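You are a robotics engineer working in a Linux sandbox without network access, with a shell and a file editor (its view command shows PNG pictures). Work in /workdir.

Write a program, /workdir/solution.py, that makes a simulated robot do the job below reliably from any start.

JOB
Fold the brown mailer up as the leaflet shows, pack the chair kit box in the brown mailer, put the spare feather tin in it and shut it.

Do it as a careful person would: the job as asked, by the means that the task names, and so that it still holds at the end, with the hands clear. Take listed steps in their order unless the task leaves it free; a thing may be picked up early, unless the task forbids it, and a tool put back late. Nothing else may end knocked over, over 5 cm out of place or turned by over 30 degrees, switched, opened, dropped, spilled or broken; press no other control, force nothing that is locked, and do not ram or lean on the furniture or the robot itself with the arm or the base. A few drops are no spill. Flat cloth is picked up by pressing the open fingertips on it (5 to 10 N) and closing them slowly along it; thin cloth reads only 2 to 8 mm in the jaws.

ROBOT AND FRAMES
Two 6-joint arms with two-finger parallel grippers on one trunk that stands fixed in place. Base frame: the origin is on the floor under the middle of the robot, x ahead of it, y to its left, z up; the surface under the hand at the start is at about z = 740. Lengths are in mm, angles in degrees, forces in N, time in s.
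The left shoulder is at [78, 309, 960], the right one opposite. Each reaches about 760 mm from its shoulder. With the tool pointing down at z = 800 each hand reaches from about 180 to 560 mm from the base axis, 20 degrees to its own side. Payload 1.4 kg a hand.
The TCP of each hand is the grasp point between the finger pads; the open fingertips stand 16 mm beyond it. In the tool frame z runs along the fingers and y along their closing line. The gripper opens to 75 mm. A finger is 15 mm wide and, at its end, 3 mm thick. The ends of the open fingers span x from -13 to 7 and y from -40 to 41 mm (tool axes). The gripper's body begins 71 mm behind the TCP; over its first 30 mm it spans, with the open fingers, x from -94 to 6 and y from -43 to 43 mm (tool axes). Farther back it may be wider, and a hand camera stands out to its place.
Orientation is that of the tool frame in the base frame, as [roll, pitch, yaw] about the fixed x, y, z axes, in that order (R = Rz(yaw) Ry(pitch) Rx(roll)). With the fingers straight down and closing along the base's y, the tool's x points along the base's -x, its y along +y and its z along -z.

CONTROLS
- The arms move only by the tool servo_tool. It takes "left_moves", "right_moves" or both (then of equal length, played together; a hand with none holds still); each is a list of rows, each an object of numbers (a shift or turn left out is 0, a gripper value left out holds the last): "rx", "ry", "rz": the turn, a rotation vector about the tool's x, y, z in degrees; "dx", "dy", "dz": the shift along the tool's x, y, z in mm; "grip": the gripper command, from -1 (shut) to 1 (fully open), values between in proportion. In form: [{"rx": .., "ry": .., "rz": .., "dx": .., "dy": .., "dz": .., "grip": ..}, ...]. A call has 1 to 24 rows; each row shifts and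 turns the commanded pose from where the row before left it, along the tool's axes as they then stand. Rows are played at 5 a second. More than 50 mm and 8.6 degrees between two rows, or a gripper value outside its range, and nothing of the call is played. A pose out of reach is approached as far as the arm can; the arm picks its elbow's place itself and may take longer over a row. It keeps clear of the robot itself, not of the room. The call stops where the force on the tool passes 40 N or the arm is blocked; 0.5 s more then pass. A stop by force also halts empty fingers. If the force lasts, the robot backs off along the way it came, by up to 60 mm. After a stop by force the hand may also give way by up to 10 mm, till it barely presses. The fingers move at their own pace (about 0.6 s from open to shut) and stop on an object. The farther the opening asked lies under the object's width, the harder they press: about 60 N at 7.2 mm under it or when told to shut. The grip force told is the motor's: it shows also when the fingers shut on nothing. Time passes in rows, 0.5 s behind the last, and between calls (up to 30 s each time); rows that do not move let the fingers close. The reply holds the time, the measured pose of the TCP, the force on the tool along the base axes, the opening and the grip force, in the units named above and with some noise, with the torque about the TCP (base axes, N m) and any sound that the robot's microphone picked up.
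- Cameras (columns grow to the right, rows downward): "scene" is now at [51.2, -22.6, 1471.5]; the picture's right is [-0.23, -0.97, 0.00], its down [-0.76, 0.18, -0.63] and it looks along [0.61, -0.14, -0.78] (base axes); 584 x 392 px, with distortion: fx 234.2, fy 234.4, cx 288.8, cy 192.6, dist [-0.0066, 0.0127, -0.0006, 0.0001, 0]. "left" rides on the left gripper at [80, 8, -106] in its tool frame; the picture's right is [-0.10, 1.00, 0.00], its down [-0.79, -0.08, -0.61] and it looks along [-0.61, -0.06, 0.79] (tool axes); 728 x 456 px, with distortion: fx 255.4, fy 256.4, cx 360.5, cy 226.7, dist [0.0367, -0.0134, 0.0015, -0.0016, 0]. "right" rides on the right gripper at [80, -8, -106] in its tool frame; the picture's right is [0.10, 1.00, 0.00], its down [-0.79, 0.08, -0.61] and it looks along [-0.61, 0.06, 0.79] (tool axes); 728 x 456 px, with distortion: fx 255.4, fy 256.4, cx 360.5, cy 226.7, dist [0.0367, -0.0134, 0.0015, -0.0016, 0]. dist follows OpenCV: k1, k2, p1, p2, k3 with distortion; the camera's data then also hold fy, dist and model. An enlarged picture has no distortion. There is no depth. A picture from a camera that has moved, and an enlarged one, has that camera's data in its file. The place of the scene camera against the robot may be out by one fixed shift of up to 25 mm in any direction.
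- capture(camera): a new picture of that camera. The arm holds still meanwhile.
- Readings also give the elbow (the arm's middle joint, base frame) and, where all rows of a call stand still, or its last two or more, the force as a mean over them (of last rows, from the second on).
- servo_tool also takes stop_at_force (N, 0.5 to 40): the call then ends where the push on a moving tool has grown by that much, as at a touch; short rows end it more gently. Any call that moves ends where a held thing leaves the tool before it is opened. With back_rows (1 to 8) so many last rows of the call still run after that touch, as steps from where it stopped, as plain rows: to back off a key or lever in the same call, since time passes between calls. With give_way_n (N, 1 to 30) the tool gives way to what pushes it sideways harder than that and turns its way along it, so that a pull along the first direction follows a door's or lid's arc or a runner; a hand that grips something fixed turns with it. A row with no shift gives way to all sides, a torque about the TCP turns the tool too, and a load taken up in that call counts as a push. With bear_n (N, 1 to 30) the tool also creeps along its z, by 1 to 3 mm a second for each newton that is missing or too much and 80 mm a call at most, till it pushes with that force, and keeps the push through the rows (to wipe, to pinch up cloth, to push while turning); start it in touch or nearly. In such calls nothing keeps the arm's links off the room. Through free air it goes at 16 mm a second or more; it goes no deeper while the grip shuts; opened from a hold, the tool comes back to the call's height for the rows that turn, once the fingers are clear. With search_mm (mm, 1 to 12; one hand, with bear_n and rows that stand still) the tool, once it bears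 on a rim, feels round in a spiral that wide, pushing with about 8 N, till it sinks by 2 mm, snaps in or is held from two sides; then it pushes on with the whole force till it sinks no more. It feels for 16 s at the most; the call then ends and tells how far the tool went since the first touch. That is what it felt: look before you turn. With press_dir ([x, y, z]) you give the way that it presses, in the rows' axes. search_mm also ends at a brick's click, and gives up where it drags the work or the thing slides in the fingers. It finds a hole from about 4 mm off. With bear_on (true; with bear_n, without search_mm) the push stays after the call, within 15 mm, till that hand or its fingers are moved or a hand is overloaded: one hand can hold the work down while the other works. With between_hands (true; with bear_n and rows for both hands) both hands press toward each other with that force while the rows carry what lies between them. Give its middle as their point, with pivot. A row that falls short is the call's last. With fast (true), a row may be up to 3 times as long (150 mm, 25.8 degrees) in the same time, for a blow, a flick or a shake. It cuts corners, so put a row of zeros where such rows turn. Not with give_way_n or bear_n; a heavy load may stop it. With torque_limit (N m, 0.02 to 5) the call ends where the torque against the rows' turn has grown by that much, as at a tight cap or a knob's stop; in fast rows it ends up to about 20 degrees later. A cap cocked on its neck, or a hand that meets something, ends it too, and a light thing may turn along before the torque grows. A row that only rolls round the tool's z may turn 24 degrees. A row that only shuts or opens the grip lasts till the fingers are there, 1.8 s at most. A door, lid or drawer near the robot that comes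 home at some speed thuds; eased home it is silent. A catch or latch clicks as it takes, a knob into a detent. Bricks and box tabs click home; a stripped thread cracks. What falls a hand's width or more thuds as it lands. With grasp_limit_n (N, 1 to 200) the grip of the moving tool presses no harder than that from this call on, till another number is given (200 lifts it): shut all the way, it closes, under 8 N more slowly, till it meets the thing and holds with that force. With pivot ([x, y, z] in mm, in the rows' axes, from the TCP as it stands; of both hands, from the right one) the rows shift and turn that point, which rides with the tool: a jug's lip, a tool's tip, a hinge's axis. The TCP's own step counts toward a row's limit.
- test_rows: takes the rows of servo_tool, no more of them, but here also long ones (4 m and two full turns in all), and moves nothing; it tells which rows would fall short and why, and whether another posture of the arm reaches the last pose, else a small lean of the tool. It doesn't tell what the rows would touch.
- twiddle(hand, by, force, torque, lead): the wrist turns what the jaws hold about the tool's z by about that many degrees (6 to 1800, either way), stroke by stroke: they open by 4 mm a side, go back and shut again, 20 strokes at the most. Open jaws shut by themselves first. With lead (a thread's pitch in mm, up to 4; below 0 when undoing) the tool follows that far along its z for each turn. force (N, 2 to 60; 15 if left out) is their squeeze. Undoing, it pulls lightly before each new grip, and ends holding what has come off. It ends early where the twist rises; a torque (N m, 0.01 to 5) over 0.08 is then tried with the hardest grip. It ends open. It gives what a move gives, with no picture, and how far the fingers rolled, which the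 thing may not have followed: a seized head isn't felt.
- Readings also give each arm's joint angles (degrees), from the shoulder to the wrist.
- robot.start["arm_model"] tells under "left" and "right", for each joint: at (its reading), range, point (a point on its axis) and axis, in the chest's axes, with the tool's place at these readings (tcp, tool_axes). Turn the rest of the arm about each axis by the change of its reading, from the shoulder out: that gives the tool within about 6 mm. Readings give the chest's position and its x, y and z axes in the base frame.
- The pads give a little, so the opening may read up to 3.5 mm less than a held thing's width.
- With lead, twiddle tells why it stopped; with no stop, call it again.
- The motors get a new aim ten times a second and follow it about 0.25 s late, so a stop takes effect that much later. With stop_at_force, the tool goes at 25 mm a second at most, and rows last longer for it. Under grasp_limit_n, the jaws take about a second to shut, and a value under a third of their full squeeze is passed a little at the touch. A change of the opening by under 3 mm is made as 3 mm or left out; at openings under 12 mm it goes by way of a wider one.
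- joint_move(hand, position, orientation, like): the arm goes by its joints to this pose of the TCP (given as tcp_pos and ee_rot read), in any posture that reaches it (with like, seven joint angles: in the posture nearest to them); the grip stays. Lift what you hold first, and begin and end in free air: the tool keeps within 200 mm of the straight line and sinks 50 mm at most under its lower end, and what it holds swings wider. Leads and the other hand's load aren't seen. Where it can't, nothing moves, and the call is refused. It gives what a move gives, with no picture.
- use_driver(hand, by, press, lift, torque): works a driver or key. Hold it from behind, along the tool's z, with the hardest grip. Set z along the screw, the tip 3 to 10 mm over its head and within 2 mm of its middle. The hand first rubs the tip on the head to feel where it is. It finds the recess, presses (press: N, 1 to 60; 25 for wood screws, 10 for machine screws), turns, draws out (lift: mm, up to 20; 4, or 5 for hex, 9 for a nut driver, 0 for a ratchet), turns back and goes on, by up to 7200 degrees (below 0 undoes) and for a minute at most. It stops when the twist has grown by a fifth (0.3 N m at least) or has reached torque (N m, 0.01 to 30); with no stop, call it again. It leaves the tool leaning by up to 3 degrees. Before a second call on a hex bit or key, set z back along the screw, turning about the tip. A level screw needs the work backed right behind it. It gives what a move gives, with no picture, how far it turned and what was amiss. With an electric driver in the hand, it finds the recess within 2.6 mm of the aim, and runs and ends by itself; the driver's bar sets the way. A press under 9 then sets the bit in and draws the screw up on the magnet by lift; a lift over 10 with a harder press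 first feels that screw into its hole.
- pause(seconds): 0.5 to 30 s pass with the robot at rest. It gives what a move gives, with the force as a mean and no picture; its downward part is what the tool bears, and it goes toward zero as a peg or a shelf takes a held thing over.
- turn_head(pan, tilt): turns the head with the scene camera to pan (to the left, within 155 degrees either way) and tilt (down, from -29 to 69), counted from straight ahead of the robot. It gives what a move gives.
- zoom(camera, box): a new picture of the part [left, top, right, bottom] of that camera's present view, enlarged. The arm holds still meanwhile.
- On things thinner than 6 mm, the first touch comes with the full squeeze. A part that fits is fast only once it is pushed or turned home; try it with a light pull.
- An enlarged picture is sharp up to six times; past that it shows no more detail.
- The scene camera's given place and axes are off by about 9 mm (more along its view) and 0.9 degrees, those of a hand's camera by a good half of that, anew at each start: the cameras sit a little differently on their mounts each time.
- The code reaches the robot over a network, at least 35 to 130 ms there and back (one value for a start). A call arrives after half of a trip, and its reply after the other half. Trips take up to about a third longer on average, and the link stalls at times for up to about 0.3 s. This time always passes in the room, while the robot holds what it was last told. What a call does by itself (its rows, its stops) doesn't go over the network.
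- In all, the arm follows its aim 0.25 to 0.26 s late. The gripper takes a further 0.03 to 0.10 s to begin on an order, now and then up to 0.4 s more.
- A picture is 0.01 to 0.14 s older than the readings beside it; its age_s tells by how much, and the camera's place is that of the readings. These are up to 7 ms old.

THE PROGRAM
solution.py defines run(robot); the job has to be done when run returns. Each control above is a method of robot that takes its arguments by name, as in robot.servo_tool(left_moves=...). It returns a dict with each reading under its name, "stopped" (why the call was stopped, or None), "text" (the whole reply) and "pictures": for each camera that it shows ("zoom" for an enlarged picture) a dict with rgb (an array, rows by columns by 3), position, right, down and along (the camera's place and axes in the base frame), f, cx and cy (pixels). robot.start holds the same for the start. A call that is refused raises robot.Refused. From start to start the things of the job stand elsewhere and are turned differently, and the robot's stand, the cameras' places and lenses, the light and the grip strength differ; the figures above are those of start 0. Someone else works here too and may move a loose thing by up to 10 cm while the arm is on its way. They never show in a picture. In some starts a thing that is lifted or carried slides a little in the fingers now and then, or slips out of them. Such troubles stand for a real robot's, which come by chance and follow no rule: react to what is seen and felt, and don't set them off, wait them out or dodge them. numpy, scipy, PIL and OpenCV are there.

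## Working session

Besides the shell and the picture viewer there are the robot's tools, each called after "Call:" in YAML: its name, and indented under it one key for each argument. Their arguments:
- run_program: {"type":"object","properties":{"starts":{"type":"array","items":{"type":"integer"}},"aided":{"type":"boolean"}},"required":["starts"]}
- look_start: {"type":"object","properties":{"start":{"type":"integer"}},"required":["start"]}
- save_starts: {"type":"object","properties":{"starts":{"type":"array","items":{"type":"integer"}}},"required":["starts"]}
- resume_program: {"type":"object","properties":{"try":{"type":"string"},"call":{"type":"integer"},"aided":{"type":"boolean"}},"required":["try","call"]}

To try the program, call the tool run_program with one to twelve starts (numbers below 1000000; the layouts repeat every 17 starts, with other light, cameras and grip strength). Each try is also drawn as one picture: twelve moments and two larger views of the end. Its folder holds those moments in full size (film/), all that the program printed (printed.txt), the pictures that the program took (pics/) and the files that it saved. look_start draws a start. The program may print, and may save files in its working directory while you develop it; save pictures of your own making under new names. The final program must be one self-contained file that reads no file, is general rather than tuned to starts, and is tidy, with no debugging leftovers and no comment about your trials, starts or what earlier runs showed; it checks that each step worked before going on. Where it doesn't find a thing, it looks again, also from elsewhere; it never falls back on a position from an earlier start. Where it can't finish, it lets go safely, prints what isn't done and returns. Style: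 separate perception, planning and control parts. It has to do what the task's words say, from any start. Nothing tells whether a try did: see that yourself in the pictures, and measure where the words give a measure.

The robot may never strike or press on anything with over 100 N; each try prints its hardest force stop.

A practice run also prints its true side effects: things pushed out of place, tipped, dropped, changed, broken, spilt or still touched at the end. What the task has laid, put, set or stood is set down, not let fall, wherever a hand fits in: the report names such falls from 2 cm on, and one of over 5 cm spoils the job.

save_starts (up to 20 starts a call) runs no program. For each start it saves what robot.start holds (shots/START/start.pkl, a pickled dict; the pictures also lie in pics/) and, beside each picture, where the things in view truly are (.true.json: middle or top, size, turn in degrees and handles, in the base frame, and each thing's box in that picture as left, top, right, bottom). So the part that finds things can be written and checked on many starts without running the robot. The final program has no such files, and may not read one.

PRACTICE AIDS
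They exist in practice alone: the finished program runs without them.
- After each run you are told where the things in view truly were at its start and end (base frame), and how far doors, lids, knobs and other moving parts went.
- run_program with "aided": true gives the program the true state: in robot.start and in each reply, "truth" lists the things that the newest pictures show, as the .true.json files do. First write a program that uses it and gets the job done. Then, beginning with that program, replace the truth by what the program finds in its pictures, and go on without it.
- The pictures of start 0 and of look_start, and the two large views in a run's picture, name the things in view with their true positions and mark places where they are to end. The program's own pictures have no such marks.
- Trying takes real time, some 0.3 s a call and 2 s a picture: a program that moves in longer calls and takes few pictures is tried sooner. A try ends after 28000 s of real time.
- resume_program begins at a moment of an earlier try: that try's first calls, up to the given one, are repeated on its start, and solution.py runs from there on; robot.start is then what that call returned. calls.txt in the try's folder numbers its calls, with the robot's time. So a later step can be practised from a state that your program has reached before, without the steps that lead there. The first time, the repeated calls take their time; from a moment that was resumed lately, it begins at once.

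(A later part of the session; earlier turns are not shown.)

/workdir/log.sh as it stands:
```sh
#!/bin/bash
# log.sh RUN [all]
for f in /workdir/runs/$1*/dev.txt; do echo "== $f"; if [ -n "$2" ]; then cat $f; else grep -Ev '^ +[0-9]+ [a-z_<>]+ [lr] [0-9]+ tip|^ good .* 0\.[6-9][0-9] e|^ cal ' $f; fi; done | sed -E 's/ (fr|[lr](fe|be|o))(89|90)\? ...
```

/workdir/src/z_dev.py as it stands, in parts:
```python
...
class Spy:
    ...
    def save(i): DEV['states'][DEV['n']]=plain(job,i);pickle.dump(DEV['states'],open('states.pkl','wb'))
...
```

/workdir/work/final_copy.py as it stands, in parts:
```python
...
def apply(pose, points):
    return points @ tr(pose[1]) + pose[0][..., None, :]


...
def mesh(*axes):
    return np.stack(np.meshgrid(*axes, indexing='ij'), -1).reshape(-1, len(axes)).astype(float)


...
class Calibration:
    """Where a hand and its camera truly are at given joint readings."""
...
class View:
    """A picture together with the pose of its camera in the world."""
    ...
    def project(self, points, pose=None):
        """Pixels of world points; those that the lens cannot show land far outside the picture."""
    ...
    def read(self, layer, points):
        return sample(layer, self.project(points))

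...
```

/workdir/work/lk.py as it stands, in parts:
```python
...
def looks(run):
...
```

```bash
cd /workdir; cat src/d_move.py
```

```text
# ======================================================================================
# Control
# ======================================================================================

Aim = namedtuple('Aim', 'p R opening')


def row_between(a, b):
    values = np.r_[a.R.T @ (b.p - a.p), rvec(a.R.T @ b.R), np.clip(b.opening / 37.5 - 1, -1, 1)]
    return dict(zip(('dx', 'dy', 'dz', 'rx', 'ry', 'rz', 'grip'), values.tolist()))


def straight(a, b, step, degrees):
    n = steps_needed(a, b, step, degrees)
    return [Aim(*between(a, b, k / n), a.opening + (b.opening - a.opening) * k / n) for k in range(1, n + 1)]


class Rig:
    """Turns keys into rows. Rows are relative, so it keeps what each hand was last told."""

    def __init__(self, robot):
        self.robot, self.reading, self.clicks = robot, robot.start, 0
        self.calibrations = {hand: Calibration(hand) for hand in SIDE}
        self.aims = {hand: Aim(*self.pose(hand), self.width(hand)) for hand in SIDE}

    def pose(self, hand):
        return vec(*self.reading[hand + '_tcp_pos']), Rotation.from_euler('xyz', self.reading[hand + '_ee_rot'], degrees=True).as_matrix()

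    def width(self, hand):
        return self.reading[hand + '_width']

    def shape(self, hand):
        return arm_shape(hand, self.calibrations[hand].posture(solve(hand, self.pose(hand))), self.width(hand), True)

    def note(self, reply):
        self.reading = reply
        self.clicks += bool(re.search(r'heard.*click', reply['text']))
        return reply['text']

    def pause(self, seconds):
        self.note(self.robot.pause(seconds=seconds))

    def play(self, hand, aims, pinching=False, **options):
        """Plays the aims; card that slips out of a mere pinch is no reason to give up."""
        slips = 0
        while aims:
            batch, aims = aims[:24], aims[24:]
            rows = [row_between(a, b) for a, b in zip([self.aims[hand]] + batch, batch)]
            text = self.note(self.robot.servo_tool(**{hand + '_moves': rows}, **options))
            self.aims[hand] = batch[-1]
            if self.reading['stopped']:
                holding, row = self.aims[OTHER[hand]], re.search(r'stopped in row (\d+)', text)
                self.aims = {h: Aim(*self.pose(h), min(self.aims[h].opening, self.width(h)) if h == hand else holding.opening) for h in SIDE}
                if not (pinching and row and 'left the tool' in text and slips < 4):
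                    raise Trouble(f'the {hand} hand was stopped: {self.reading["stopped"]}')
                self.play(OTHER[hand], straight(self.aims[OTHER[hand]], holding, 10, 5))
                slips, rest = slips + 1, batch[int(row.group(1)) - 1:] + aims
                aims = straight(self.aims[hand]._replace(opening=rest[0].opening), rest[0], 9, 5) + rest[1:]
            elif 'out of reach' in text:
                self.aims[hand] = Aim(*self.pose(hand), batch[-1].opening)
                raise Trouble(f'the {hand} hand fell short')

    def move(self, hand, keys, step=12, degrees=5, **options):
        """Through keys that are given in the world."""
        aims = [self.aims[hand]]
        for key in spread(list(keys), step, degrees):
            aim = Aim(*forward(hand, joint_aim(self.calibrations[hand], key)[1])[:2], asked_opening(key))
            aims += straight(aims[-1], aim, 1.4 * step, 1.4 * degrees)
        self.play(hand, aims[1:], **options)

    def grip(self, hand, openings, **options):
        self.play(hand, [self.aims[hand]._replace(opening=opening) for opening in openings], **options)
        return self.width(hand)

    def travel(self, hand, route, opening):
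        """Along straight lines in joint space, through free air, where the hand has to end up as it is told."""
        for goal in route:
            start = solve(hand, self.aims[hand][:2])
            p, R = forward(hand, np.linspace(start, goal, 51))[:2]
            pace = max(norm(np.diff(p, axis=0)).max() / 46, norm(rvec(tr(R[:-1]) @ R[1:])).max() / 8.2)
            p, R = forward(hand, np.linspace(start, goal, int(50 * pace) + 2)[1:])[:2]
            self.play(hand, [Aim(*pose, opening) for pose in zip(p, R)])
        aim = self.aims[hand]
        if steps_needed(self.pose(hand), aim, 8, 2.5) > 1:
            self.aims[hand] = Aim(*self.pose(hand), opening)
            self.play(hand, straight(self.aims[hand], aim, 20, 5))

    def stow(self, hand):
        """From the start, before anything is known of the room: towards the shoulder, then out of the camera's view."""
        (p, R), centre = self.pose(hand), shoulder(hand)
        out = (p - centre) * [1, 1, 0]
        near = centre + out * min(1, 270 / norm(out)) + (max(p[2], 990) - centre[2]) * Z
        self.travel(hand, [solve(hand, (near, R)), PARKED[hand]], 75)

    def back_off(self, hand):
        """Out of whatever touch the hand is in: the load off, the fingers a little wider, and back the way they point."""
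        p, R = self.pose(hand)
        width = self.width(hand)
        opening = min(75, width + 22) if width > 1 else 0
        aims = straight(self.aims[hand], Aim(p, R, self.aims[hand].opening), 12, 5) + [Aim(p, R, opening)] * 4
        self.play(hand, aims + straight(aims[-1], Aim(p - 60 * R[:, 2] + 15 * Z, R, opening), 15, 5), pinching=True)


Hold = namedtuple('Hold', 'clamp spot angles')


class Hands:
    """What all steps need: ways through free air, a hold on the mailer, and putting it and the goods where they suit."""

    def __init__(self, rig, eyes):
        self.rig, self.eyes = rig, eyes
        self.planner = Planner(rig.calibrations, eyes.room)
        self.random = np.random.default_rng(0)
        self.hold = None

    def move(self, hand, keys, *pace, **options):
        """Through keys of the mailer's frame."""
        self.rig.move(hand, [placed(key, self.eyes.spot) for key in keys], *pace, **options)

    def move_hold(self, keys, *pace):
        self.rig.move(self.hold.clamp.hand, [placed(key, self.hold.spot) for key in keys], *pace)

    def space(self, hand, but=None):
        goods = [name for name in self.eyes.room.goods if name != but]
        return Space(self.planner, hand, self.eyes.spot, self.eyes.angles, self.rig.shape(OTHER[hand]), goods)

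    def go(self, hand, q, opening):
        start = solve(hand, self.rig.aims[hand][:2])
        self.rig.travel(hand, self.space(hand).route(start, q, max(opening, self.rig.width(hand)), self.random), opening)

    def go_to(self, hand, key):
        self.go(hand, joint_aim(self.rig.calibrations[hand], placed(key, self.eyes.spot))[0], key.width)

    def approach(self, hand, key):
        """Goes to a key; a mailer that no hand holds is then checked to be still in its place."""
        spot = self.eyes.spot
        self.go_to(hand, key)
        if not self.hold:
            self.eyes.look()
            if apart(spot, self.eyes.spot) > 14:
                raise Trouble('the mailer has moved')

    def parked(self, hand):
        return np.abs(solve(hand, self.rig.aims[hand][:2]) - PARKED[hand]).max() < 4

    def park(self, *hands):
        for hand in hands:
            if not self.parked(hand):
                self.go(hand, PARKED[hand], self.rig.aims[hand].opening)

    def calibrate(self, hand):
        spot, sightings = self.eyes.spot, []
        for q in self.planner.viewpoints(hand, self.eyes.mounts[hand], spot, self.random):
            if len(sightings) < SIGHTINGS:
                self.go(hand, q, 75)
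                with suppress(Trouble):
                    sightings.append(self.eyes.sighting(hand))
        self.park(hand)
        self.eyes.look()
        if apart(spot, self.eyes.spot) > 6 or len(sightings) < SIGHTINGS - 3:
            raise Trouble('the blank has moved, or was seen too seldom')
        calibration, misfit = fit_calibration(hand, sightings)
        if np.median(misfit) > 2:
            raise Trouble('the sightings disagree')
        self.rig.calibrations[hand] = calibration

    # ------------------------------------------------------------ holding and moving the mailer

    def let_go(self):
        if self.hold:
            above, astride = clamp_entry(self.hold.clamp, self.hold.angles)
            self.move_hold([self.hold.clamp.key, astride, above], 14)
            if not any(is_locked(self.eyes.angles, s) for s in (1, -1)):
                self.eyes.angles['front'] = self.hold.angles['front']
            self.hold = None

    def stand_clear(self):
        """Both hands away from the table, and a new look at all that is on it."""
        if not all(map(self.parked, SIDE)):
            self.let_go()
            self.park(*SIDE)
            self.eyes.look(springy(self.eyes.angles, 10))
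            self.eyes.look_at_goods(list(self.eyes.room.goods))

    def take(self, clamp):
        if self.hold and self.hold.clamp == clamp:
            return
        self.stand_clear()
        above, astride = clamp_entry(clamp, self.eyes.angles)
        self.approach(clamp.hand, above)
        self.hold = Hold(clamp, self.eyes.spot, dict(self.eyes.angles))
        self.move(clamp.hand, [above, astride, clamp.key], 14, grasp_limit_n=40)
        if not 1 < self.rig.grip(clamp.hand, [clamp.key.width + 13] * 4 + [0] * 4) < clamp.key.width + 5:
            raise Trouble('the fingers missed the wall')
        self.move_hold([pinned(clamp.key)], 5)
        if clamp.wall == 'front':
            self.eyes.angles['front'] = 90
        self.eyes.look()

    def carry(self, end):
        """Takes the held mailer to a spot, just off the table."""
        key, start = self.hold.clamp.key, self.hold.spot
        goal = start + end - self.eyes.spot
        way = [placed(shifted(key, 10 * Z), spot) for spot in np.linspace(start, goal, int(apart(start, goal) / 20) + 2)]
        self.rig.move(self.hold.clamp.hand, [placed(key, start)] + way + [placed(k, goal) for k in (key, pinned(key))], 20, 4)
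        self.hold, self.eyes.spot = self.hold._replace(spot=goal), end
        self.eyes.look({name: reach for name, reach in springy(self.eyes.angles, 6).items() if name != 'front'})

    def prepare(self, stage):
        """Puts the mailer where the stage has room, the goods out of its way, and the holding hand in its place."""
        planner, best, carried = self.planner, self.planner.best_spot(stage), 0
        for _ in range(9):
            spot, shape, held = self.eyes.spot, self.eyes.angles, self.hold and self.hold.clamp
            clamp, end = None, spot
            if not planner.will_do(stage, spot, best, carried):
                locked = [side_clamp('right')] if is_locked(shape, -1) else []
                clamp, end = planner.carries([c for c in (held, stage.clamp) if c] + locked + FRONT_CLAMPS, shape, spot, best)[0]
            goods = planner.in_the_way(lambda names: planner.margin(stage, best if clamp else spot, names))
            if clamp:
                goods += planner.in_the_way(lambda names: planner.leg_margin(clamp.hand, [clamp.key], shape, spot, end, names))
            if goods:
                self.set_aside(goods[0])
            elif clamp:
                self.take(clamp)
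                self.park(OTHER[clamp.hand])
                self.carry(end)
                carried += end is best
            elif held == stage.clamp:
                return
            elif stage.clamp:
                self.take(stage.clamp)
            else:
                self.stand_clear()
        raise Trouble('the mailer could not be put in place')

    def place_blank(self):
        """Slides the flat blank under two fingertips till a hand can get at its front wall; gives the stance for that."""
        planner = self.planner
        for _ in range(10):
            spot, shape = self.eyes.spot, self.eyes.angles
            stance, goal = planner.front_wall_place(spot)
            goods = planner.in_the_way(lambda names: planner.margin(front_wall_stage(stance), goal, names))
            distance = norm(goal - spot)
            if distance > 0:
                way = (goal - spot) / distance
                end = spot + way * min(1.2 * distance + 8, 110)
                hand, key = planner.drag(shape, spot, end)
                goods += planner.in_the_way(lambda names: planner.leg_margin(hand, [key], shape, spot, end, names))
            if goods:
                self.set_aside(goods[0])
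            elif distance == 0:
                self.park(OTHER[stance.hand])
                return stance
            else:
                self.park(OTHER[hand])
                self.approach(hand, shifted(key, 30 * Z))
                pull = [placed(key, at)._replace(force=key.force + 3 * way) for at in (self.eyes.spot, end)]
                lift = [placed(k, end) for k in (key, shifted(key, 3 * Z), shifted(key, 60 * Z))]
                self.rig.move(hand, [placed(k, self.eyes.spot) for k in touch_down(key)] + pull + lift, 9)
                self.eyes.spot = spot + 0.7 * (end - spot)
                self.eyes.look(reach=40)
        raise Trouble('the blank could not be slid into place')

    # ------------------------------------------------------------ the goods

    def pick_up(self, name, ends):
        """Grasps a good with the left hand; gives the keys that take it on to the best of these ends."""
        eyes = self.eyes
        (point, yaw), opening = eyes.good_place(name), RELEASE + 2 if name in eyes.packed else 75
        keys = self.space('left', name).carry(name, point, yaw, opening, ends)
        self.go('left', joint_aim(self.rig.calibrations['left'], shifted(opened(keys[0], opening), 70 * Z))[0], opening)
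        seen = eyes.good_near(eyes.hand_view('left')[0], name, point, 14)
        turned = 0 if seen is None or name == 'tin' else wrap(seen[2] - yaw, 180)
        if seen is None or abs(turned) > 12:
            raise Trouble(f'the {name} is not where it was')
        grasp, lift = (tipped(key, rot(Z, turned), point, (seen - point) * [1, 1, 0]) for key in keys[:2])
        self.rig.move('left', [shifted(opened(grasp, opening), 35 * Z), opened(grasp, opening)], 14)
        eyes.packed.pop(name, None)
        eyes.room.goods[name] = seen
        if abs(self.rig.grip('left', [0] * 6, grasp_limit_n=GRIP_FORCE[name]) - SIZES[name][1] + 1) > 4:
            raise Trouble(f'the {name} is not in the fingers')
        return [lift] + keys[2:]

    def transfer(self, name, ends):
        """Takes a good to the best of these ends, sets it down there and looks where it has come to lie."""
        *way, last = self.pick_up(name, ends)
        self.rig.move('left', way + [shifted(last, 18 * Z)], 20)
        self.rig.move('left', [last], 4)
        self.rig.grip('left', [RELEASE] * 3)
        self.rig.move('left', [shifted(opened(last, RELEASE), 100 * Z)], 15)
        self.eyes.room.goods[name] = vec(*last.p[:2], np.degrees(np.arctan2(*last.R[1::-1, 0])))
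        self.stand_clear()

    def set_aside(self, name):
        """The kit box needs the most room, so it goes first if it has to go at all."""
        self.stand_clear()
        if 'kit' in self.planner.in_the_way(partial(self.planner.margin, STAGES['inner', 1], WORK_SPOT)):
            name = 'kit'
        self.transfer(name, [([point + 30 * Z, point - 2 * Z], None) for point in self.planner.parking_places(name)])

    def recover(self):
        """Frees both hands, the working one first, and looks at everything anew."""
        holder = self.hold and self.hold.clamp.hand
        for hand in sorted(SIDE, key=lambda hand: hand == holder):
            with suppress(Trouble):
                if hand == holder:
                    self.let_go()
                elif not self.parked(hand):
                    self.rig.back_off(hand)
        if self.hold:
            self.hold = None
            self.rig.back_off(holder)
        with suppress(Trouble):
            self.eyes.look(springy(self.eyes.angles, 60))
        self.park(*SIDE)
        self.eyes.look(springy(self.eyes.angles, 60))
        self.eyes.look_at_goods(list(self.eyes.room.goods))
```

```bash
cd /workdir; cat src/e_job.py src/z_dev.py
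```

```text
# ======================================================================================
# The job
# ======================================================================================

# A step's done is asked strictly while it has tries left, and leniently after that.
Step = namedtuple('Step', 'title action done tries')


class Job:
    def __init__(self, robot):
        self.rig = Rig(robot)
        self.eyes = Eyes(robot, self.rig)
        self.hands, self.laid, self.tries = None, set(), Counter()

    def angle(self, name):
        return self.eyes.angles.get(name, 0)

    def is_shut(self, lenient=False):
        return self.angle('back') + self.angle('lid') > 172 - 4 * lenient

    def is_packed(self, name, lenient):
        packed = self.eyes.packed
        return name in packed and (lenient or name in self.laid and abs(packed[name][1] - slot_for(name, packed)[1]) < 4)

    def steps(self):
        def hinge(title, action, name, angle, tries, overtaken=self.is_shut):
            return Step(title, action, lambda lenient: self.angle(name) >= angle - 6 * lenient or overtaken(), tries)
        steps = [Step(f'calibrate the {hand} hand', lambda hand=hand: self.hands.calibrate(hand),
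                      lambda lenient, hand=hand: self.rig.calibrations[hand].fitted, 3) for hand in SIDE]
        steps += [hinge('fold the front wall up', self.fold_front_wall, 'front', 58, 12, lambda: self.angle('back') > 20),
                  hinge('fold the back wall up', self.fold_back_wall, 'back', 78, 5, lambda: self.angle(('front ear', -1)) > 40)]
        for side in ('right', 'left'):
            s = SIDE[side]
            steps += [hinge(f'fold the {side} {ear} in', partial(self.fold_ear, (ear, s)), (ear, s), 72, 5) for ear in ('front ear', 'back ear')]
            steps += [Step(f'lock the {side} wall', partial(self.fold_side, s), lambda lenient, s=s: is_locked(self.eyes.angles, s), 5)]
        steps += [hinge('crease the tuck flap', self.fold_tuck, 'tuck', 52, 4)]
        steps += [Step(f'pack the {name}', partial(self.pack, name), partial(self.is_packed, name), 5) for name in ('kit', 'tin')]
        steps += [hinge(f'fold the {side} wing in', partial(self.fold_wing, s), ('wing', s), 90, 4) for side, s in SIDE.items()]
        return steps + [Step('shut the lid', self.shut_lid, self.is_shut, 4)]

    def todo(self):
        return [step for step in self.steps() if not step.done(self.tries[step.title] >= step.tries)]

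    def attempt(self, step):
        self.tries[step.title] += 1
        try:
            step.action()
        except Trouble as trouble:
            print(f'Trouble in the step "{step.title}": {trouble}')
            self.hands.recover()

    def work(self):
        """Always takes on the first step that is not, or no longer, done."""
        while (todo := self.todo()) and self.tries[todo[0].title] < todo[0].tries:
            self.attempt(todo[0])

    def survey(self):
        for hand in SIDE:
            self.rig.stow(hand)
        for pan, tilt in ((0, 60), (-8, 55), (8, 64), (-25, 55), (20, 50)):
            with suppress(Trouble):
                self.eyes.survey(pan, tilt)
                self.hands = Hands(self.rig, self.eyes)
                return
        raise Trouble('the mailer, the leaflet, the kit box and the tin were not all found')

    # ------------------------------------------------------------ the walls

    def fold_front_wall(self):
        stance = self.hands.place_blank()
        before = self.angle('front')
        bend = self.crack_front_wall(stance) if before < 10 else self.roll_front_wall(stance)
        self.eyes.look({'front': 22}, [{'front': 0.55 * bend}, {'front': before}])

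    def crack_front_wall(self, stance):
        hand, stand = stance.hand, crack_stand(stance)
        self.hands.approach(hand, shifted(stand, 40 * Z))
        for lean, seconds in ((22, 0.5), (LEAN, 3)):
            self.hands.move(hand, touch_down(stand), 7)
            self.rig.grip(hand, WALL + np.repeat([1.8, -1.4, -4.6], 2), grasp_limit_n=28)
            keys = crack_keys(stance, self.rig.grip(hand, [0] * 2, grasp_limit_n=10), lean)
            self.hands.move(hand, keys, 8, 3, pinching=True)
            self.rig.pause(seconds)
            self.rig.grip(hand, [stand.width] * 2)
            self.hands.move(hand, [shifted(stand, 8 * Z)])
        self.hands.move(hand, [shifted(stand, 70 * Z)], 25)
        return LEAN + 4

    def roll_front_wall(self, stance):
        hand, (stand, stroke) = stance.hand, fold_keys(stance, self.angle('front'))
        self.hands.approach(hand, shifted(stand, 70 * Z))
        self.hands.move(hand, touch_down(stand) + stroke, 8, 4.5, pinching=True, grasp_limit_n=10)
        self.rig.pause(4)
        free = opened(stroke[-1], 75)
        self.hands.move(hand, [stroke[-1], free._replace(force=-6 * Z), shifted(free, 3 * Z), shifted(free, 55 * Z),
                               shifted(opened(stand, 75), 85 * Z)], 18, pinching=True)
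        return stroke[-1].card['front']

    def press_on(self, key):
        self.hands.go_to('left', shifted(key, 45 * Z))
        self.hands.move('left', touch_down(key), 9)

    def lift_off(self, key):
        self.hands.move('left', [shifted(key, -3 * Z), shifted(key, 5 * Z), shifted(key, 85 * Z)], 16)

    def lever_under_lid(self):
        """The left hand tilts the blank by its front wall, so that the right one can get under the lid and raise it."""
        hands, entry = self.hands, rod_entry()
        hands.approach('right', entry[0])
        hands.move_hold([LIFT_CLAMP.key, LIFTED], 14, 4)
        hands.move('right', entry, 15)
        hands.move_hold([shifted(LIFT_CLAMP.key, vec(-3, 0, 3))], 12, 4)
        hands.let_go()
        self.eyes.look({'back': 10, 'front': 15}, [{'back': 4}], 20)
        self.press_on(BASE_HOLD)
        hands.move('right', [rod_key(*row) for row in ROD[:5]] + [rod_at(91)], 16)
        self.rig.pause(4)
        hands.move('right', [rod_at(angle) for angle in (80, 65, 50, 30)], 20)
        self.lift_off(BASE_HOLD)
        self.eyes.look({'back': 12, 'front': 10}, [{'back': 44}, {'back': 0}], 30)
        if self.angle('back') < 20:
            raise Trouble('the finger missed the lid')

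    def fold_back_wall(self):
        hands = self.hands
        hands.prepare(STAGES['back'])
        if self.angle('back') < 25:
            self.lever_under_lid()
        else:
            hands.let_go()
            behind = rod_at(max(self.angle('back') - 15, 20))
            hands.approach('right', drawn_back(behind, 90))
            hands.move('right', [behind], 15)
        self.press_on(FLAP_HOLD)
        hands.move('right', [rod_key(*row) for row in ROD if row[0] > self.angle('back')], 14)
        hands.move('right', overbend_keys(), 8)
        self.rig.pause(7)
        hands.move('right', overbend_keys(((160, 66, 0), (140, 85, 0))) + [rod_at(angle) for angle in (120, 108, 95, 80, 72)]
                   + [drawn_back(rod_at(72), 90)], 22)
        self.lift_off(FLAP_HOLD)
        self.eyes.angles.update({'back': 88, ('back ear', 1): -25, ('back ear', -1): -25})
        hands.park('left', 'right')
        self.eyes.look(springy(self.eyes.angles, 18), [{'front': 60}, {'front': 30}, {'back': 55}], 20)

    def fold_ear(self, name):
        hands, hand = self.hands, STAGES[name].hand
        hands.prepare(STAGES[name])
        stroke = ear_keys(name, self.eyes.angles)
        hands.approach(hand, drawn_back(stroke[0], 30))
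        hands.move(hand, stroke, 10)
        self.rig.pause(5)
        back = [eased(key) for key in ear_keys(name, {**self.eyes.angles, name: 50})[-2:0:-1]]
        hands.move(hand, back + [drawn_back(back[-1], 70)], 15)
        self.eyes.look({name: 25}, [{name: 86}, {}])

    def set_back_wall_upright(self):
        keys = upright_keys(self.angle('back'))
        self.hands.approach('right', drawn_back(keys[0], 30))
        self.hands.move('right', keys, 6)
        self.rig.pause(1)
        self.hands.move('right', [eased(keys[1]), keys[0], drawn_back(keys[0], 50)])
        self.eyes.look()

    def fold_side(self, s):
        hands, stage = self.hands, STAGES['inner', s]
        hand, entry, (reach, rolled, off) = stage.hand, flap_entry(s), lock_keys(s)
        hands.prepare(stage)
        if s < 0 and self.angle('back') < 87:
            self.set_back_wall_upright()
        hands.approach(hand, entry[0])
        hands.move_hold([flap_lift(stage.clamp, s)], 5, 1)
        hands.move(hand, entry, 9)
        hands.move_hold([stage.clamp.key, pinned(stage.clamp.key)], 4)
        self.eyes.look({('outer', s): 8})
        hands.move(hand, roll_keys(s), 9, pinching=True, grasp_limit_n=15)
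        hands.move(hand, reach, 4, pinching=True, grasp_limit_n=60)
        self.rig.grip(hand, [0] * 3, pinching=True, grasp_limit_n=22)
        hands.move(hand, rolled, 8, 2, pinching=True)
        hands.move(hand, [off, drawn_back(off, 70)], 12, 4, pinching=True)
        hands.park(hand)
        parts = [(part, s) for part in ('outer', 'top', 'inner')]
        self.eyes.look({('wing', s): 20, **dict.fromkeys(parts, 12)}, [locked_side(s), dict.fromkeys(parts, 52), {}])
        if is_locked(self.eyes.angles, s):
            self.eyes.angles.update(locked_side(s))

    # ------------------------------------------------------------ the goods and the lid

    def fold_tuck(self):
        hands = self.hands
        hands.prepare(STAGES['tuck'])
        astride = opened(tuck_key(self.eyes.angles), 40)
        hands.approach('left', drawn_back(astride, 60))
        hands.move('left', [astride], 15)
        if self.rig.grip('left', [0] * 5, grasp_limit_n=30) < 1:
            raise Trouble('the fingers missed the tuck flap')
        hands.move('left', [key for key in tuck_keys() if key.card['tuck'] > self.angle('tuck')])
        self.rig.pause(4)
        back = tuck_keys(((-52, 110), (-35, 80)))
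        hands.move('left', back)
        self.rig.grip('left', [45] * 3)
        hands.move('left', [drawn_back(opened(back[-1], 45), 70)], 20)
        self.eyes.look({'lid': 15, 'tuck': 22}, [{'lid': -24, 'tuck': 72}])

    def pack(self, name):
        hands, eyes = self.hands, self.eyes
        self.laid.discard(name)
        hands.prepare(STAGES['pack'])
        hands.stand_clear()
        way = packing_way(slot_for(name, eyes.packed), name in eyes.packed)
        hands.transfer(name, [(apply(on_table(eyes.spot), way), eyes.spot[2] - 90)])
        self.laid.add(name)

    def fold_wing(self, s):
        hands, name = self.hands, ('wing', s)
        hand = STAGES[name].hand
        hands.prepare(STAGES[name])
        stroke = wing_keys(s, self.eyes.angles)
        hands.approach(hand, shifted(stroke[0], s * 38 * Y))
        hands.move(hand, stroke, 10)
        self.rig.pause(4)
        back = [eased(key) for key in wing_keys(s, {**self.eyes.angles, name: 70})[-2:0:-1]]
        hands.move(hand, back + [shifted(drawn_back(back[-1], 60), s * 20 * Y)], 15)
        self.eyes.look({name: 20, 'lid': 12, 'tuck': 10}, [{name: 100}, {}])

    def shut_lid(self):
        hands = self.hands
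        hands.prepare(STAGES['lid'])
        stroke = shut_keys(self.eyes.angles)
        hands.approach('left', shifted(stroke[0], 35 * Z))
        hands.move('left', stroke, 7, 4, pinching=True, grasp_limit_n=15)
        self.rig.pause(4)
        hands.move('left', [shifted(stroke[-1], 5 * Z), shifted(stroke[-1], 70 * Z)], 10)
        self.eyes.angles.update({'lid': 91, 'tuck': 88, ('wing', 1): 90, ('wing', -1): 90})
        hands.park('left')
        self.eyes.look({'lid': 15}, [{}, {'lid': 55}, {'lid': 20}])


def run(robot):
    job = Job(robot)
    try:
        job.survey()
        job.work()
    except (Trouble, robot.Refused) as trouble:
        print('Giving up:', trouble)
    if job.hands:
        with suppress(Trouble, robot.Refused):
            job.hands.let_go()
            job.hands.park(*SIDE)
    todo = job.todo()
    print('Not done: ' + '; '.join(step.title for step in todo) if todo else 'The mailer is folded, packed and shut.')


# ---------------------------------------------------------------- DEV TAIL
import pickle, time, glob, os, traceback
np.set_printoptions(precision=1, suppress=True, linewidth=190)
DEV = dict(n=0, truth=None, G=None, states={}, log=[], t0=time.time())
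def pname(n):
    w=n.replace('brown mailer','').split();s={'left':1,'right':-1}.get(w[0]);r=' '.join(w[1:] if s else w)
    r={'front wall':'front','back wall':'back','tuck flap':'tuck','outer wall':'outer','wall top':'top','inner wall':'inner','lid wing':'wing'}.get(r,r)
    return (r,s) if s else r
def short(n): return n[:2] if isinstance(n,str) else 'rl'[n[1]>0]+''.join(w[0] for w in n[0].split())
def tidy(s): return re.sub(r'\[ ','[',re.sub(r'\.(?=[ \]])','',re.sub(' +',' ',s)))
LOG=open('dev.txt','w')
def say(*a):
    LOG.write(tidy(' '.join(map(str,a)))+'\n');LOG.flush()
class Spy:
    def __init__(s,robot): s.r=robot;s.start=robot.start;s.Refused=robot.Refused
    def __getattr__(s,name):
        def call(**k):
            DEV['n']+=1;r=getattr(s.r,name)(**k)
            if r.get('truth'):
                DEV['truth']=r['truth']
                for t in r['truth']:
                    if 'brown' not in t['name'] and 'centre' in t:
                        c=vec(*t['centre']);o=DEV.setdefault(t['name'],c)
                        if norm(c-o)>1.6 and not DEV.get('carrying'): say('   MOVED',DEV['n'],t['name'],o,c-o);DEV[t['name']]=c
            if 'time_s' in r: DEV['time']=r['time_s']
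            if name=='servo_tool':
                for l in r['text'].split('\n'):
                    if re.search('stopped|heard|out of reach|refused',l): say('   >>',DEV['n'],l[:170])
            return r
        return call
def truth_spot(name='brown mailer'):
    t=[t for t in DEV['truth'] or [] if t['name']==name]
    if not t: return None
    s=vec(*t[0]['centre'][:2],t[0]['yaw']+90*(name=='brown mailer'))
    if DEV['G'] is None: return s
    return vec(*chain(DEV['G'],on_table(s))[0][:2],wrap(s[2]+rvec(DEV['G'][1])[2]))
def truth_angles(): return {pname(t['name']):t['now'] for t in DEV['truth'] or [] if 'now' in t}
def report(eyes):
    T=truth_angles();s=truth_spot();o=[]
    for n in PANELS:
        b=eyes.angles.get(n,0)
        if abs(b)>2 or abs(T.get(n,0))>2: o.append('%s%.0f'%(short(n),b)+('(%.0f)'%T[n] if n in T and abs(T[n]-b)>2.5 else '?'*(bool(T) and n not in T)))
    return '%s%s %s'%(eyes.spot.round(),'' if s is None else ' e%s'%(eyes.spot-s),' '.join(o))
_track=track_mailer
def track_mailer(*a):
    t=_track(*a);DEV['fits'].append('%.2f:%.0f'%(t.fit,t.score))
    v=a[0].view;pickle.dump(dict(n=DEV['n'],picture=v.picture if DEV.get('last')!=DEV['n'] else None,pose=v.pose,arms=DEV['arms'] if DEV.get('last')!=DEV['n'] else None,args=a[1:],got=tuple(t),ts=truth_spot(),ta=truth_angles()),LOOKS);LOOKS.flush();DEV['last']=DEV['n']
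    return t
LOOKS=open('looks.pkl','wb')
DEV['fits']=[]
_look=Eyes.look
def look(s,*a,**k):
    DEV['fits']=[];DEV['arms']=[tuple(np.float32(x) for x in s.rig.shape(h)) for h in SIDE]
    try: _look(s,*a,**k)
    finally: say('  look',DEV['n'],'/'.join(DEV['fits']),report(s))
Eyes.look=look
_survey=Eyes.survey
def survey(s,*a):
    try: _survey(s,*a)
    except Trouble as e: say('survey',a,e);raise
    t=truth_spot()
    if t is not None: DEV['G']=chain(on_table(s.spot),inverse(on_table(t)))
    say('survey',s.spot,'leaflet',s.room.leaflet,'table',s.room.table,s.room.goods)
Eyes.survey=survey
_good=spot_good
def spot_good(view,name,*a,**k):
    s,f=_good(view,name,*a,**k);t=truth_spot({'kit':'chair kit box','tin':'spare feather tin'}[name])
    say('   good',DEV['n'],name,s.round(),'%.2f'%f,'' if t is None else 'e%s'%vec(*(s-t)[:2],wrap(s[2]-t[2],180)*(name=='kit')));return s,f
_fit=fit_calibration
def fit_calibration(h,S):
    c,m=_fit(h,S);say('  cal',h,len(S),'misfit',m,'offsets',c.values[0],'base',c.values[4]);return c,m
_sight=Eyes.sighting
def sighting(s,h):
    try: return _sight(s,h)
    except Trouble as e: say('   sighting',DEV['n'],e);raise
Eyes.sighting=sighting
_play=Rig.play
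def play(s,hand,aims,**k):
    try: _play(s,hand,aims,**k)
    finally:
        if DEV.get('eyes') is not None and DEV['eyes'].spot is not None:
            P=inverse(on_table(DEV['eyes'].spot));c=s.calibrations[hand];a=chain(P,c.posture(solve(hand,s.pose(hand)))[:2]);b=chain(P,c.posture(solve(hand,s.aims[hand][:2]))[:2])
            fr=[f for f in traceback.extract_stack() if f.name not in('play','move','grip','move_hold','travel','go','go_to')][-1]
            say('     .',DEV['n'],fr.name,hand[0],len(aims),'tip',(a[0]+a[1]@TIP).round(),'lead',(b[0]+b[1]@TIP-a[0]-a[1]@TIP).round(),'%.1f'%norm(rvec(a[1].T@b[1])),'F',(P[1]@s.reading[hand+'_force']).round(),'w',s.width(hand))
Rig.play=play
for _n in ('take','carry','set_aside','recover'):
    def _wrap(f,n):
        def g(s,*a): say('  ',n,DEV['n'],*[tuple(x) if isinstance(x,tuple) else x for x in a]);return f(s,*a)
        return g
    setattr(Hands,_n,_wrap(getattr(Hands,_n),_n))
_transfer=Hands.transfer
def transfer(s,*a):
    DEV['carrying']=True
    try: _transfer(s,*a)
    finally: DEV['carrying']=False
Hands.transfer=transfer
def plain(job,index):
    e,h=job.eyes,job.hands
    return dict(index=index,cal={k:c.values if c.fitted else None for k,c in job.rig.calibrations.items()},aims={k:tuple(a) for k,a in job.rig.aims.items()},
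      reading={k:v for k,v in job.rig.reading.items() if k not in('pictures','truth')},mounts=e.mounts,fix=e.fix,wide=(e.wide.picture,e.wide.pose),spot=e.spot,angles=dict(e.angles),
      room=(e.room.table,e.room.leaflet,dict(e.room.goods)),hold=h.hold and (tuple(h.hold.clamp),)+tuple(h.hold[1:]),packed=dict(e.packed),laid=set(job.laid),G=DEV['G'])
def restore(robot,S):
    job=Job.__new__(Job);real=robot.start;robot.start=dict(S['reading'],pictures={h:S['wide'][0] for h in SIDE});job.__init__(robot);e=job.eyes
    for k,v in S['cal'].items():
        if v is not None: job.rig.calibrations[k]=Calibration(k,v)
    job.rig.aims={k:Aim(*a) for k,a in S['aims'].items()};e.mounts,e.fix,e.spot,e.angles=S['mounts'],S['fix'],S['spot'],S['angles']
    e.wide=View(*S['wide']).balance(TABLE_MIDDLE);e.room=Room(*S['room'][:2]);e.room.goods=S['room'][2];job.hands=Hands(job.rig,e)
    job.hands.hold=S['hold'] and Hold(Clamp(*S['hold'][0]),*S['hold'][1:]);e.packed=S['packed'];job.laid=S.get('laid',set());DEV['G']=S['G'];return job
def run(robot):
    robot=Spy(robot);index=0
    if CFG.get('resume'):
        name,call=CFG['resume'];S=pickle.load(open(glob.glob('/workdir/runs/%s*/states.pkl'%name)[0],'rb'))[call];DEV['n']=call;job=restore(robot,S);index=S['index']
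    else:
        job=Job(robot);job.survey()
    DEV['eyes']=job.eyes;titles=[st.title for st in job.steps()];fails=0
    def save(i): DEV['states'][DEV['n']]=plain(job,i);pickle.dump(DEV['states'],open('states.pkl','wb'))
    def attempt(st):
        i=titles.index(st.title);save(i)
        if i>=CFG.get('until',99): raise SystemExit('until')
        def action():
            nonlocal fails
            say('STEP',i,st.title,'call',DEV['n'],'t=%s'%DEV.get('time'),'real %.0f'%(time.time()-DEV['t0']),job.eyes.packed or '');print(i,end=' ')
            try: st.action()
            except Trouble as e:
                say('TROUBLE',DEV['n'],e,[f.name for f in traceback.extract_tb(e.__traceback__)][2:]);fails+=1
                if fails>CFG.get('fails',99): raise SystemExit('trouble %s'%e)
                raise
        Job.attempt(job,st._replace(action=action))
    job.attempt=attempt
    try:
        if CFG.get('test'): return CFG['test'](job)
        job.work();save(99);print('TODO' if job.todo() else 'DONE',[st.title for st in job.todo()[:1]])
    except (Trouble,SystemExit) as e: print('GAVE UP',e);say('GAVE UP',e)
    except Exception as e: say(traceback.format_exc()[-900:]);raise
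    say('END',DEV['n'],DEV.get('time'),'real %.0f'%(time.time()-DEV['t0']),report(job.eyes))
```

```bash
cd /workdir; cat work/lk.py; cat work/ed.py; cat work/sweep.sh; ls runs | tail -8; ls runs/103_start20*; ./log.sh 103_start20
```

```text
exec(open('/workdir/work/load.py').read())
def looks(run):
    out=[]
    for f in sorted(glob.glob('/workdir/runs/%s*/looks.pkl'%run)):
        h=open(f,'rb')
        while True:
            try: d=pickle.load(h)
            except EOFError: break
            if d['picture'] is not None: out.append(dict(d,tracks=[],run=f.split('/')[-2]))
            out[-1]['tracks'].append((d['args'],d['got']))
    return out
def evid(d): return Evidence(View(d['picture'],d['pose']).balance(TABLE_MIDDLE),d['arms'])
def fmt(A,T={}): return ' '.join('%s%.0f'%(short(n)[:3],a)+('(%.0f)'%T[n] if n in T and abs(T[n]-a)>2.5 else '') for n,a in A.items() if abs(a)>2 or abs(T.get(n,0))>2)
def score(ev,spot,A):
    (s,),(w,)=ev.support(on_table(spot),ev.rim(spot,A),1.1);return '%.0f/%.0f=%.2f'%(s,w,s/(w+20))
def sub(f,a,b,n=1):
    f='/workdir/src/'+f;s=open(f).read();assert s.count(a)>=1,('missing',a[:60]);assert n==0 or s.count(a)==1,('many',a[:60]);open(f,'w').write(s.replace(a,b))
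#!/bin/bash
cd /workdir/work; export OMP_NUM_THREADS=1 OPENBLAS_NUM_THREADS=1
timeout 560 python mock.py $1 > m_a.txt 2>&1 &
timeout 560 python mock.py $2 > m_b.txt 2>&1; wait; cat m_a.txt m_b.txt | sed -E 's/T C\[ 372 -135 2\]/W/g; s/ 10 11 T C\[355 -90 31\] 12 13 T C\[352 -68 17\] 14 T 15/ ../; s/ 0 1 2 2 2 2 3//; s/ 5 T C\[ 361 -131 -3\] 6 7/ 567/' | cut -c1-300
102_start17
102_start18
102_start20
102_start28
103_start17
103_start18
103_start20
103_start28
calls.txt
dev.txt
film
film.png
looks.pkl
pics
printed.txt
solution.py
states.pkl
== /workdir/runs/103_start20/dev.txt
survey [281.1 -166.5 3.9] leaflet [490 282 -3] table [165 -560] {'kit': array([280., 304., -81]), 'tin': array([291.5, 141 , 0 ])}
STEP 0 calibrate the left hand call 8 t=7.9 real 12 
 look 35 0.35:135 [281 -167 4] e[0 0 -0] 
STEP 1 calibrate the right hand call 35 t=45.7 real 44 
 look 61 0.36:136 [281 -167 4] e[0 0 -0] 
STEP 2 fold the front wall up call 61 t=83.5 real 78 
 look 65 0.22:62/0.09:24/0.22:63 [281 -167 4] e[0 0 -0] 
TROUBLE 65 the mailer does not look as expected ['place_blank', 'approach', 'look', 'look']
 recover 65
 look 67 0.42:116 [281 -167 4] e[0 0 -0] fr82(0)
 look 69 0.57:211 [281 -167 4] e[0 0 -0] fr76(0)
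STEP 3 fold the back wall up call 70 t=96.3 real 92 
 take 70 ('left', 'front', 45, 20, 0)
 look 72 0.57:117 [281 -167 4] e[0 0 -0] fr76(0)
 >> 73 left hand out of reach, approached as far as the arm can: row 4 (row 4: the arm would meet the robot's body; short by 15.0 mm and 0.0 degrees)
TROUBLE 73 the left hand fell short ['prepare', 'g', 'take', 'move', 'move', 'play', 'play']
 recover 73
 >> 74 left hand out of reach, approached as far as the arm can: row 1 (row 1: the arm would meet the robot's body; short by 15.0 mm and 0.0 degrees)
 look 76 0.54:102 [281 -167 4] e[0 0 -0] fr76(0)
 look 78 0.57:210 [281 -167 4] e[0 0 -0] fr76(0)
STEP 3 fold the back wall up call 79 t=115.0 real 105 
 take 79 ('left', 'front', 45, 20, 0)
 look 81 0.58:121 [281 -167 4] e[0 0 -0] fr76(0)
 >> 82 left hand out of reach, approached as far as the arm can: row 4 (row 4: the arm would meet the robot's body; short by 6.0 mm and 0.0 degrees)
TROUBLE 82 the left hand fell short ['prepare', 'g', 'take', 'move', 'move', 'play', 'play']
 recover 82
 look 84 0.56:117 [281 -167 4] e[0 0 -0] fr76(0)
 look 86 0.57:209 [281 -167 4] e[0 0 -0] fr76(0)
STEP 3 fold the back wall up call 87 t=134.7 real 119 
 take 87 ('left', 'front', 45, 20, 0)
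 look 89 0.57:117 [281 -167 4] e[0 0 -0] fr76(0)
 >> 90 left hand out of reach, approached as far as the arm can: row 3 (row 3: the arm would meet the robot's body; short by 7.0 mm and 0.0 degrees)
TROUBLE 90 the left hand fell short ['prepare', 'g', 'take', 'move', 'move', 'play', 'play']
GAVE UP trouble the left hand fell short
END 90 142.8 real 124 [281 -167 4] e[0 0 -0] fr76(0)
```

```bash
cd /workdir/work; cat load.py; cat > t.py <<'E'
exec(open('lk.py').read())
L=looks('103_start20');S=pickle.load(open('/workdir/runs/103_start20/states.pkl','rb'))
cal=Calibration('left',S[61]['cal']['left']);calr=Calibration('right',S[61]['cal']['right'])
ims=[]
for d in [L[1],L[2]]+looks('103_start28')[2:4]:
    v=View(d['picture'],d['pose']);im=np.ascontiguousarray(d['picture']['rgb'][...,:3]).copy()
    if '28' in d['run']:
        S=pickle.load(open('/workdir/runs/103_start28/states.pkl','rb'));k=sorted(S)[2];cal=Calibration('left',S[k]['cal']['left']);calr=Calibration('right',S[k]['cal']['right'])
    for c,col in ((cal,(255,0,0)),(calr,(0,255,0))):
      for x in (160,180):
        for p in v.project(apply(c.base,mesh([x],range(-430,431,10),[856]))): cv2.circle(im,(int(p[0]),int(p[1])),1,col,-1)
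    ims.append(im)
from PIL import Image
Image.fromarray(np.vstack([np.hstack(ims[:2]),np.hstack(ims[2:])])).save('m1.png')
E
timeout 100 python t.py
```

```text
import sys,pickle,glob,time,warnings,json
warnings.simplefilter('ignore')
for f in sorted(glob.glob('/workdir/src/[a-e]_*.py')): exec(compile(open(f).read(),f,'exec'))
np.set_printoptions(precision=1,suppress=True,linewidth=190)
def saveims(ims,cols=3,name='/workdir/work/m1.png'):
    h=max(i.shape[0] for i in ims);w=max(i.shape[1] for i in ims)
    ims=[np.pad(np.clip(np.nan_to_num(i),0,255).astype(np.uint8),((0,h-i.shape[0]),(0,w-i.shape[1]),(0,0))) for i in ims];ims+=[ims[0]*0]*(-len(ims)%cols)
    cv2.imwrite(name,np.vstack([np.hstack(ims[i:i+cols]) for i in range(0,len(ims),cols)])[...,::-1])
def pname(n):
    w=n.replace('brown mailer','').split();s={'left':1,'right':-1}.get(w[0]);r=' '.join(w[1:] if s else w)
    r={'front wall':'front','back wall':'back','tuck flap':'tuck','outer wall':'outer','wall top':'top','inner wall':'inner','lid wing':'wing'}.get(r,r)
    return (r,s) if s else r
def tangles(truth): return {pname(t['name']):t['now'] for t in truth if 'now' in t}
def short(n): return n if isinstance(n,str) else 'rl'[n[1]>0]+''.join(w[0] for w in n[0].split())
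def overlay(ev,spot,angles):
    im=ev.view.rgb*(.6+.4*ev.clear[...,None]);s=ev.rim(spot,angles);px=ev.view.project(apply(on_table(spot),s[0][0]))
    for p,w,r,b in zip(px,s[3][0],s[4][0],s[5][0]):
        if w>0 and r and ev.view.shows(p): im[int(round(p[1])),int(round(p[0]))]=(0,255,255) if b else (255,0,0)
    return im
def state(run,call=None):
    S=pickle.load(open(glob.glob('/workdir/runs/%s*/states.pkl'%run)[0],'rb'));S=S[call or max(S)]
    cal={h:Calibration(h,v) if v is not None else Calibration(h) for h,v in S['cal'].items()};room=Room(*S['room'][:2]);room.goods=S['room'][2]
    return S,Planner(cal,room)Traceback (most recent call last):
  File "/workdir/work/t.py", line 14, in <module>
    Image.fromarray(np.vstack([np.hstack(ims[:2]),np.hstack(ims[2:])])).save('m1.png')
                                                  ~~~~~~~~~^^^^^^^^^
    return _nx.concatenate(arrs, 1, dtype=dtype, casting=casting)
           ~~~~~~~~~~~~~~~^^^^^^^^^^^^^^^^^^^^^^^^^^^^^^^^^^^^^^^
ValueError: all the input array dimensions except for the concatenation axis must match exactly, but along dimension 0, the array at index 0 has size 391 and the array at index 1 has size 392
```

View /workdir/work/m1.png

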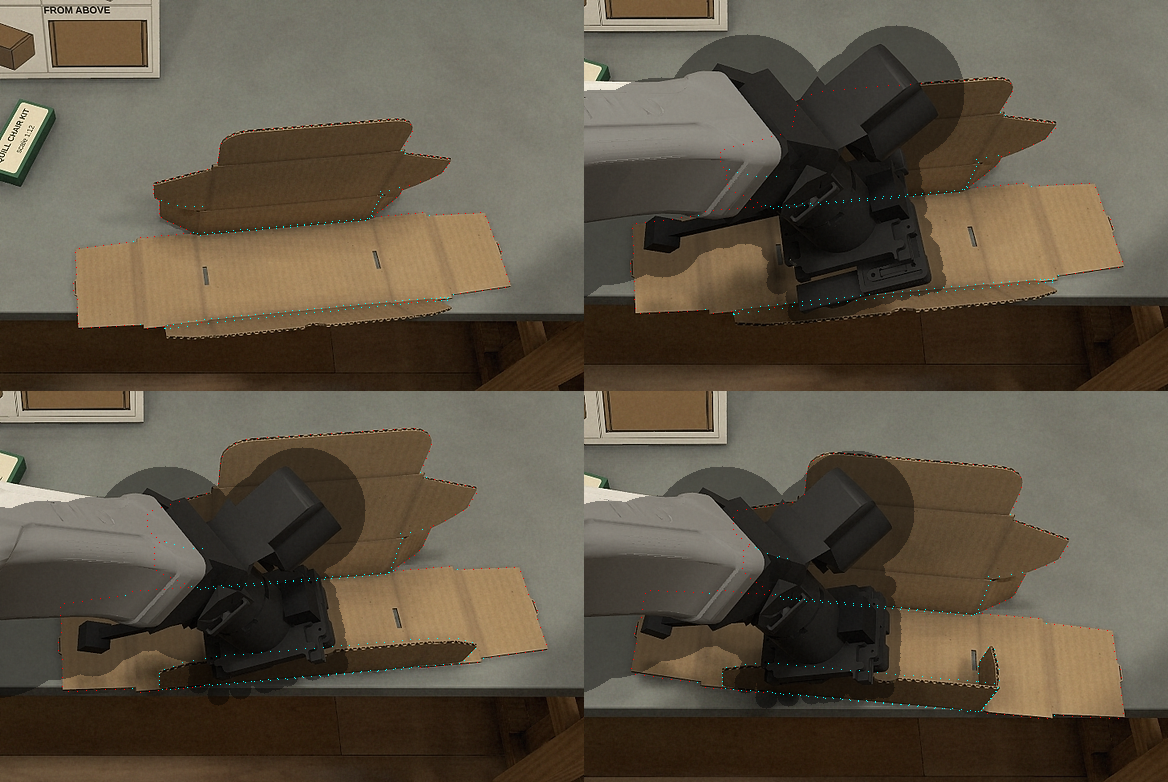

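```bash
cd /workdir/work; sed -i '/^from PIL/d; s/^Image.fromarray.*/saveims(ims,2)/' t.py; timeout 100 python t.py
```

```text
(no output)
```

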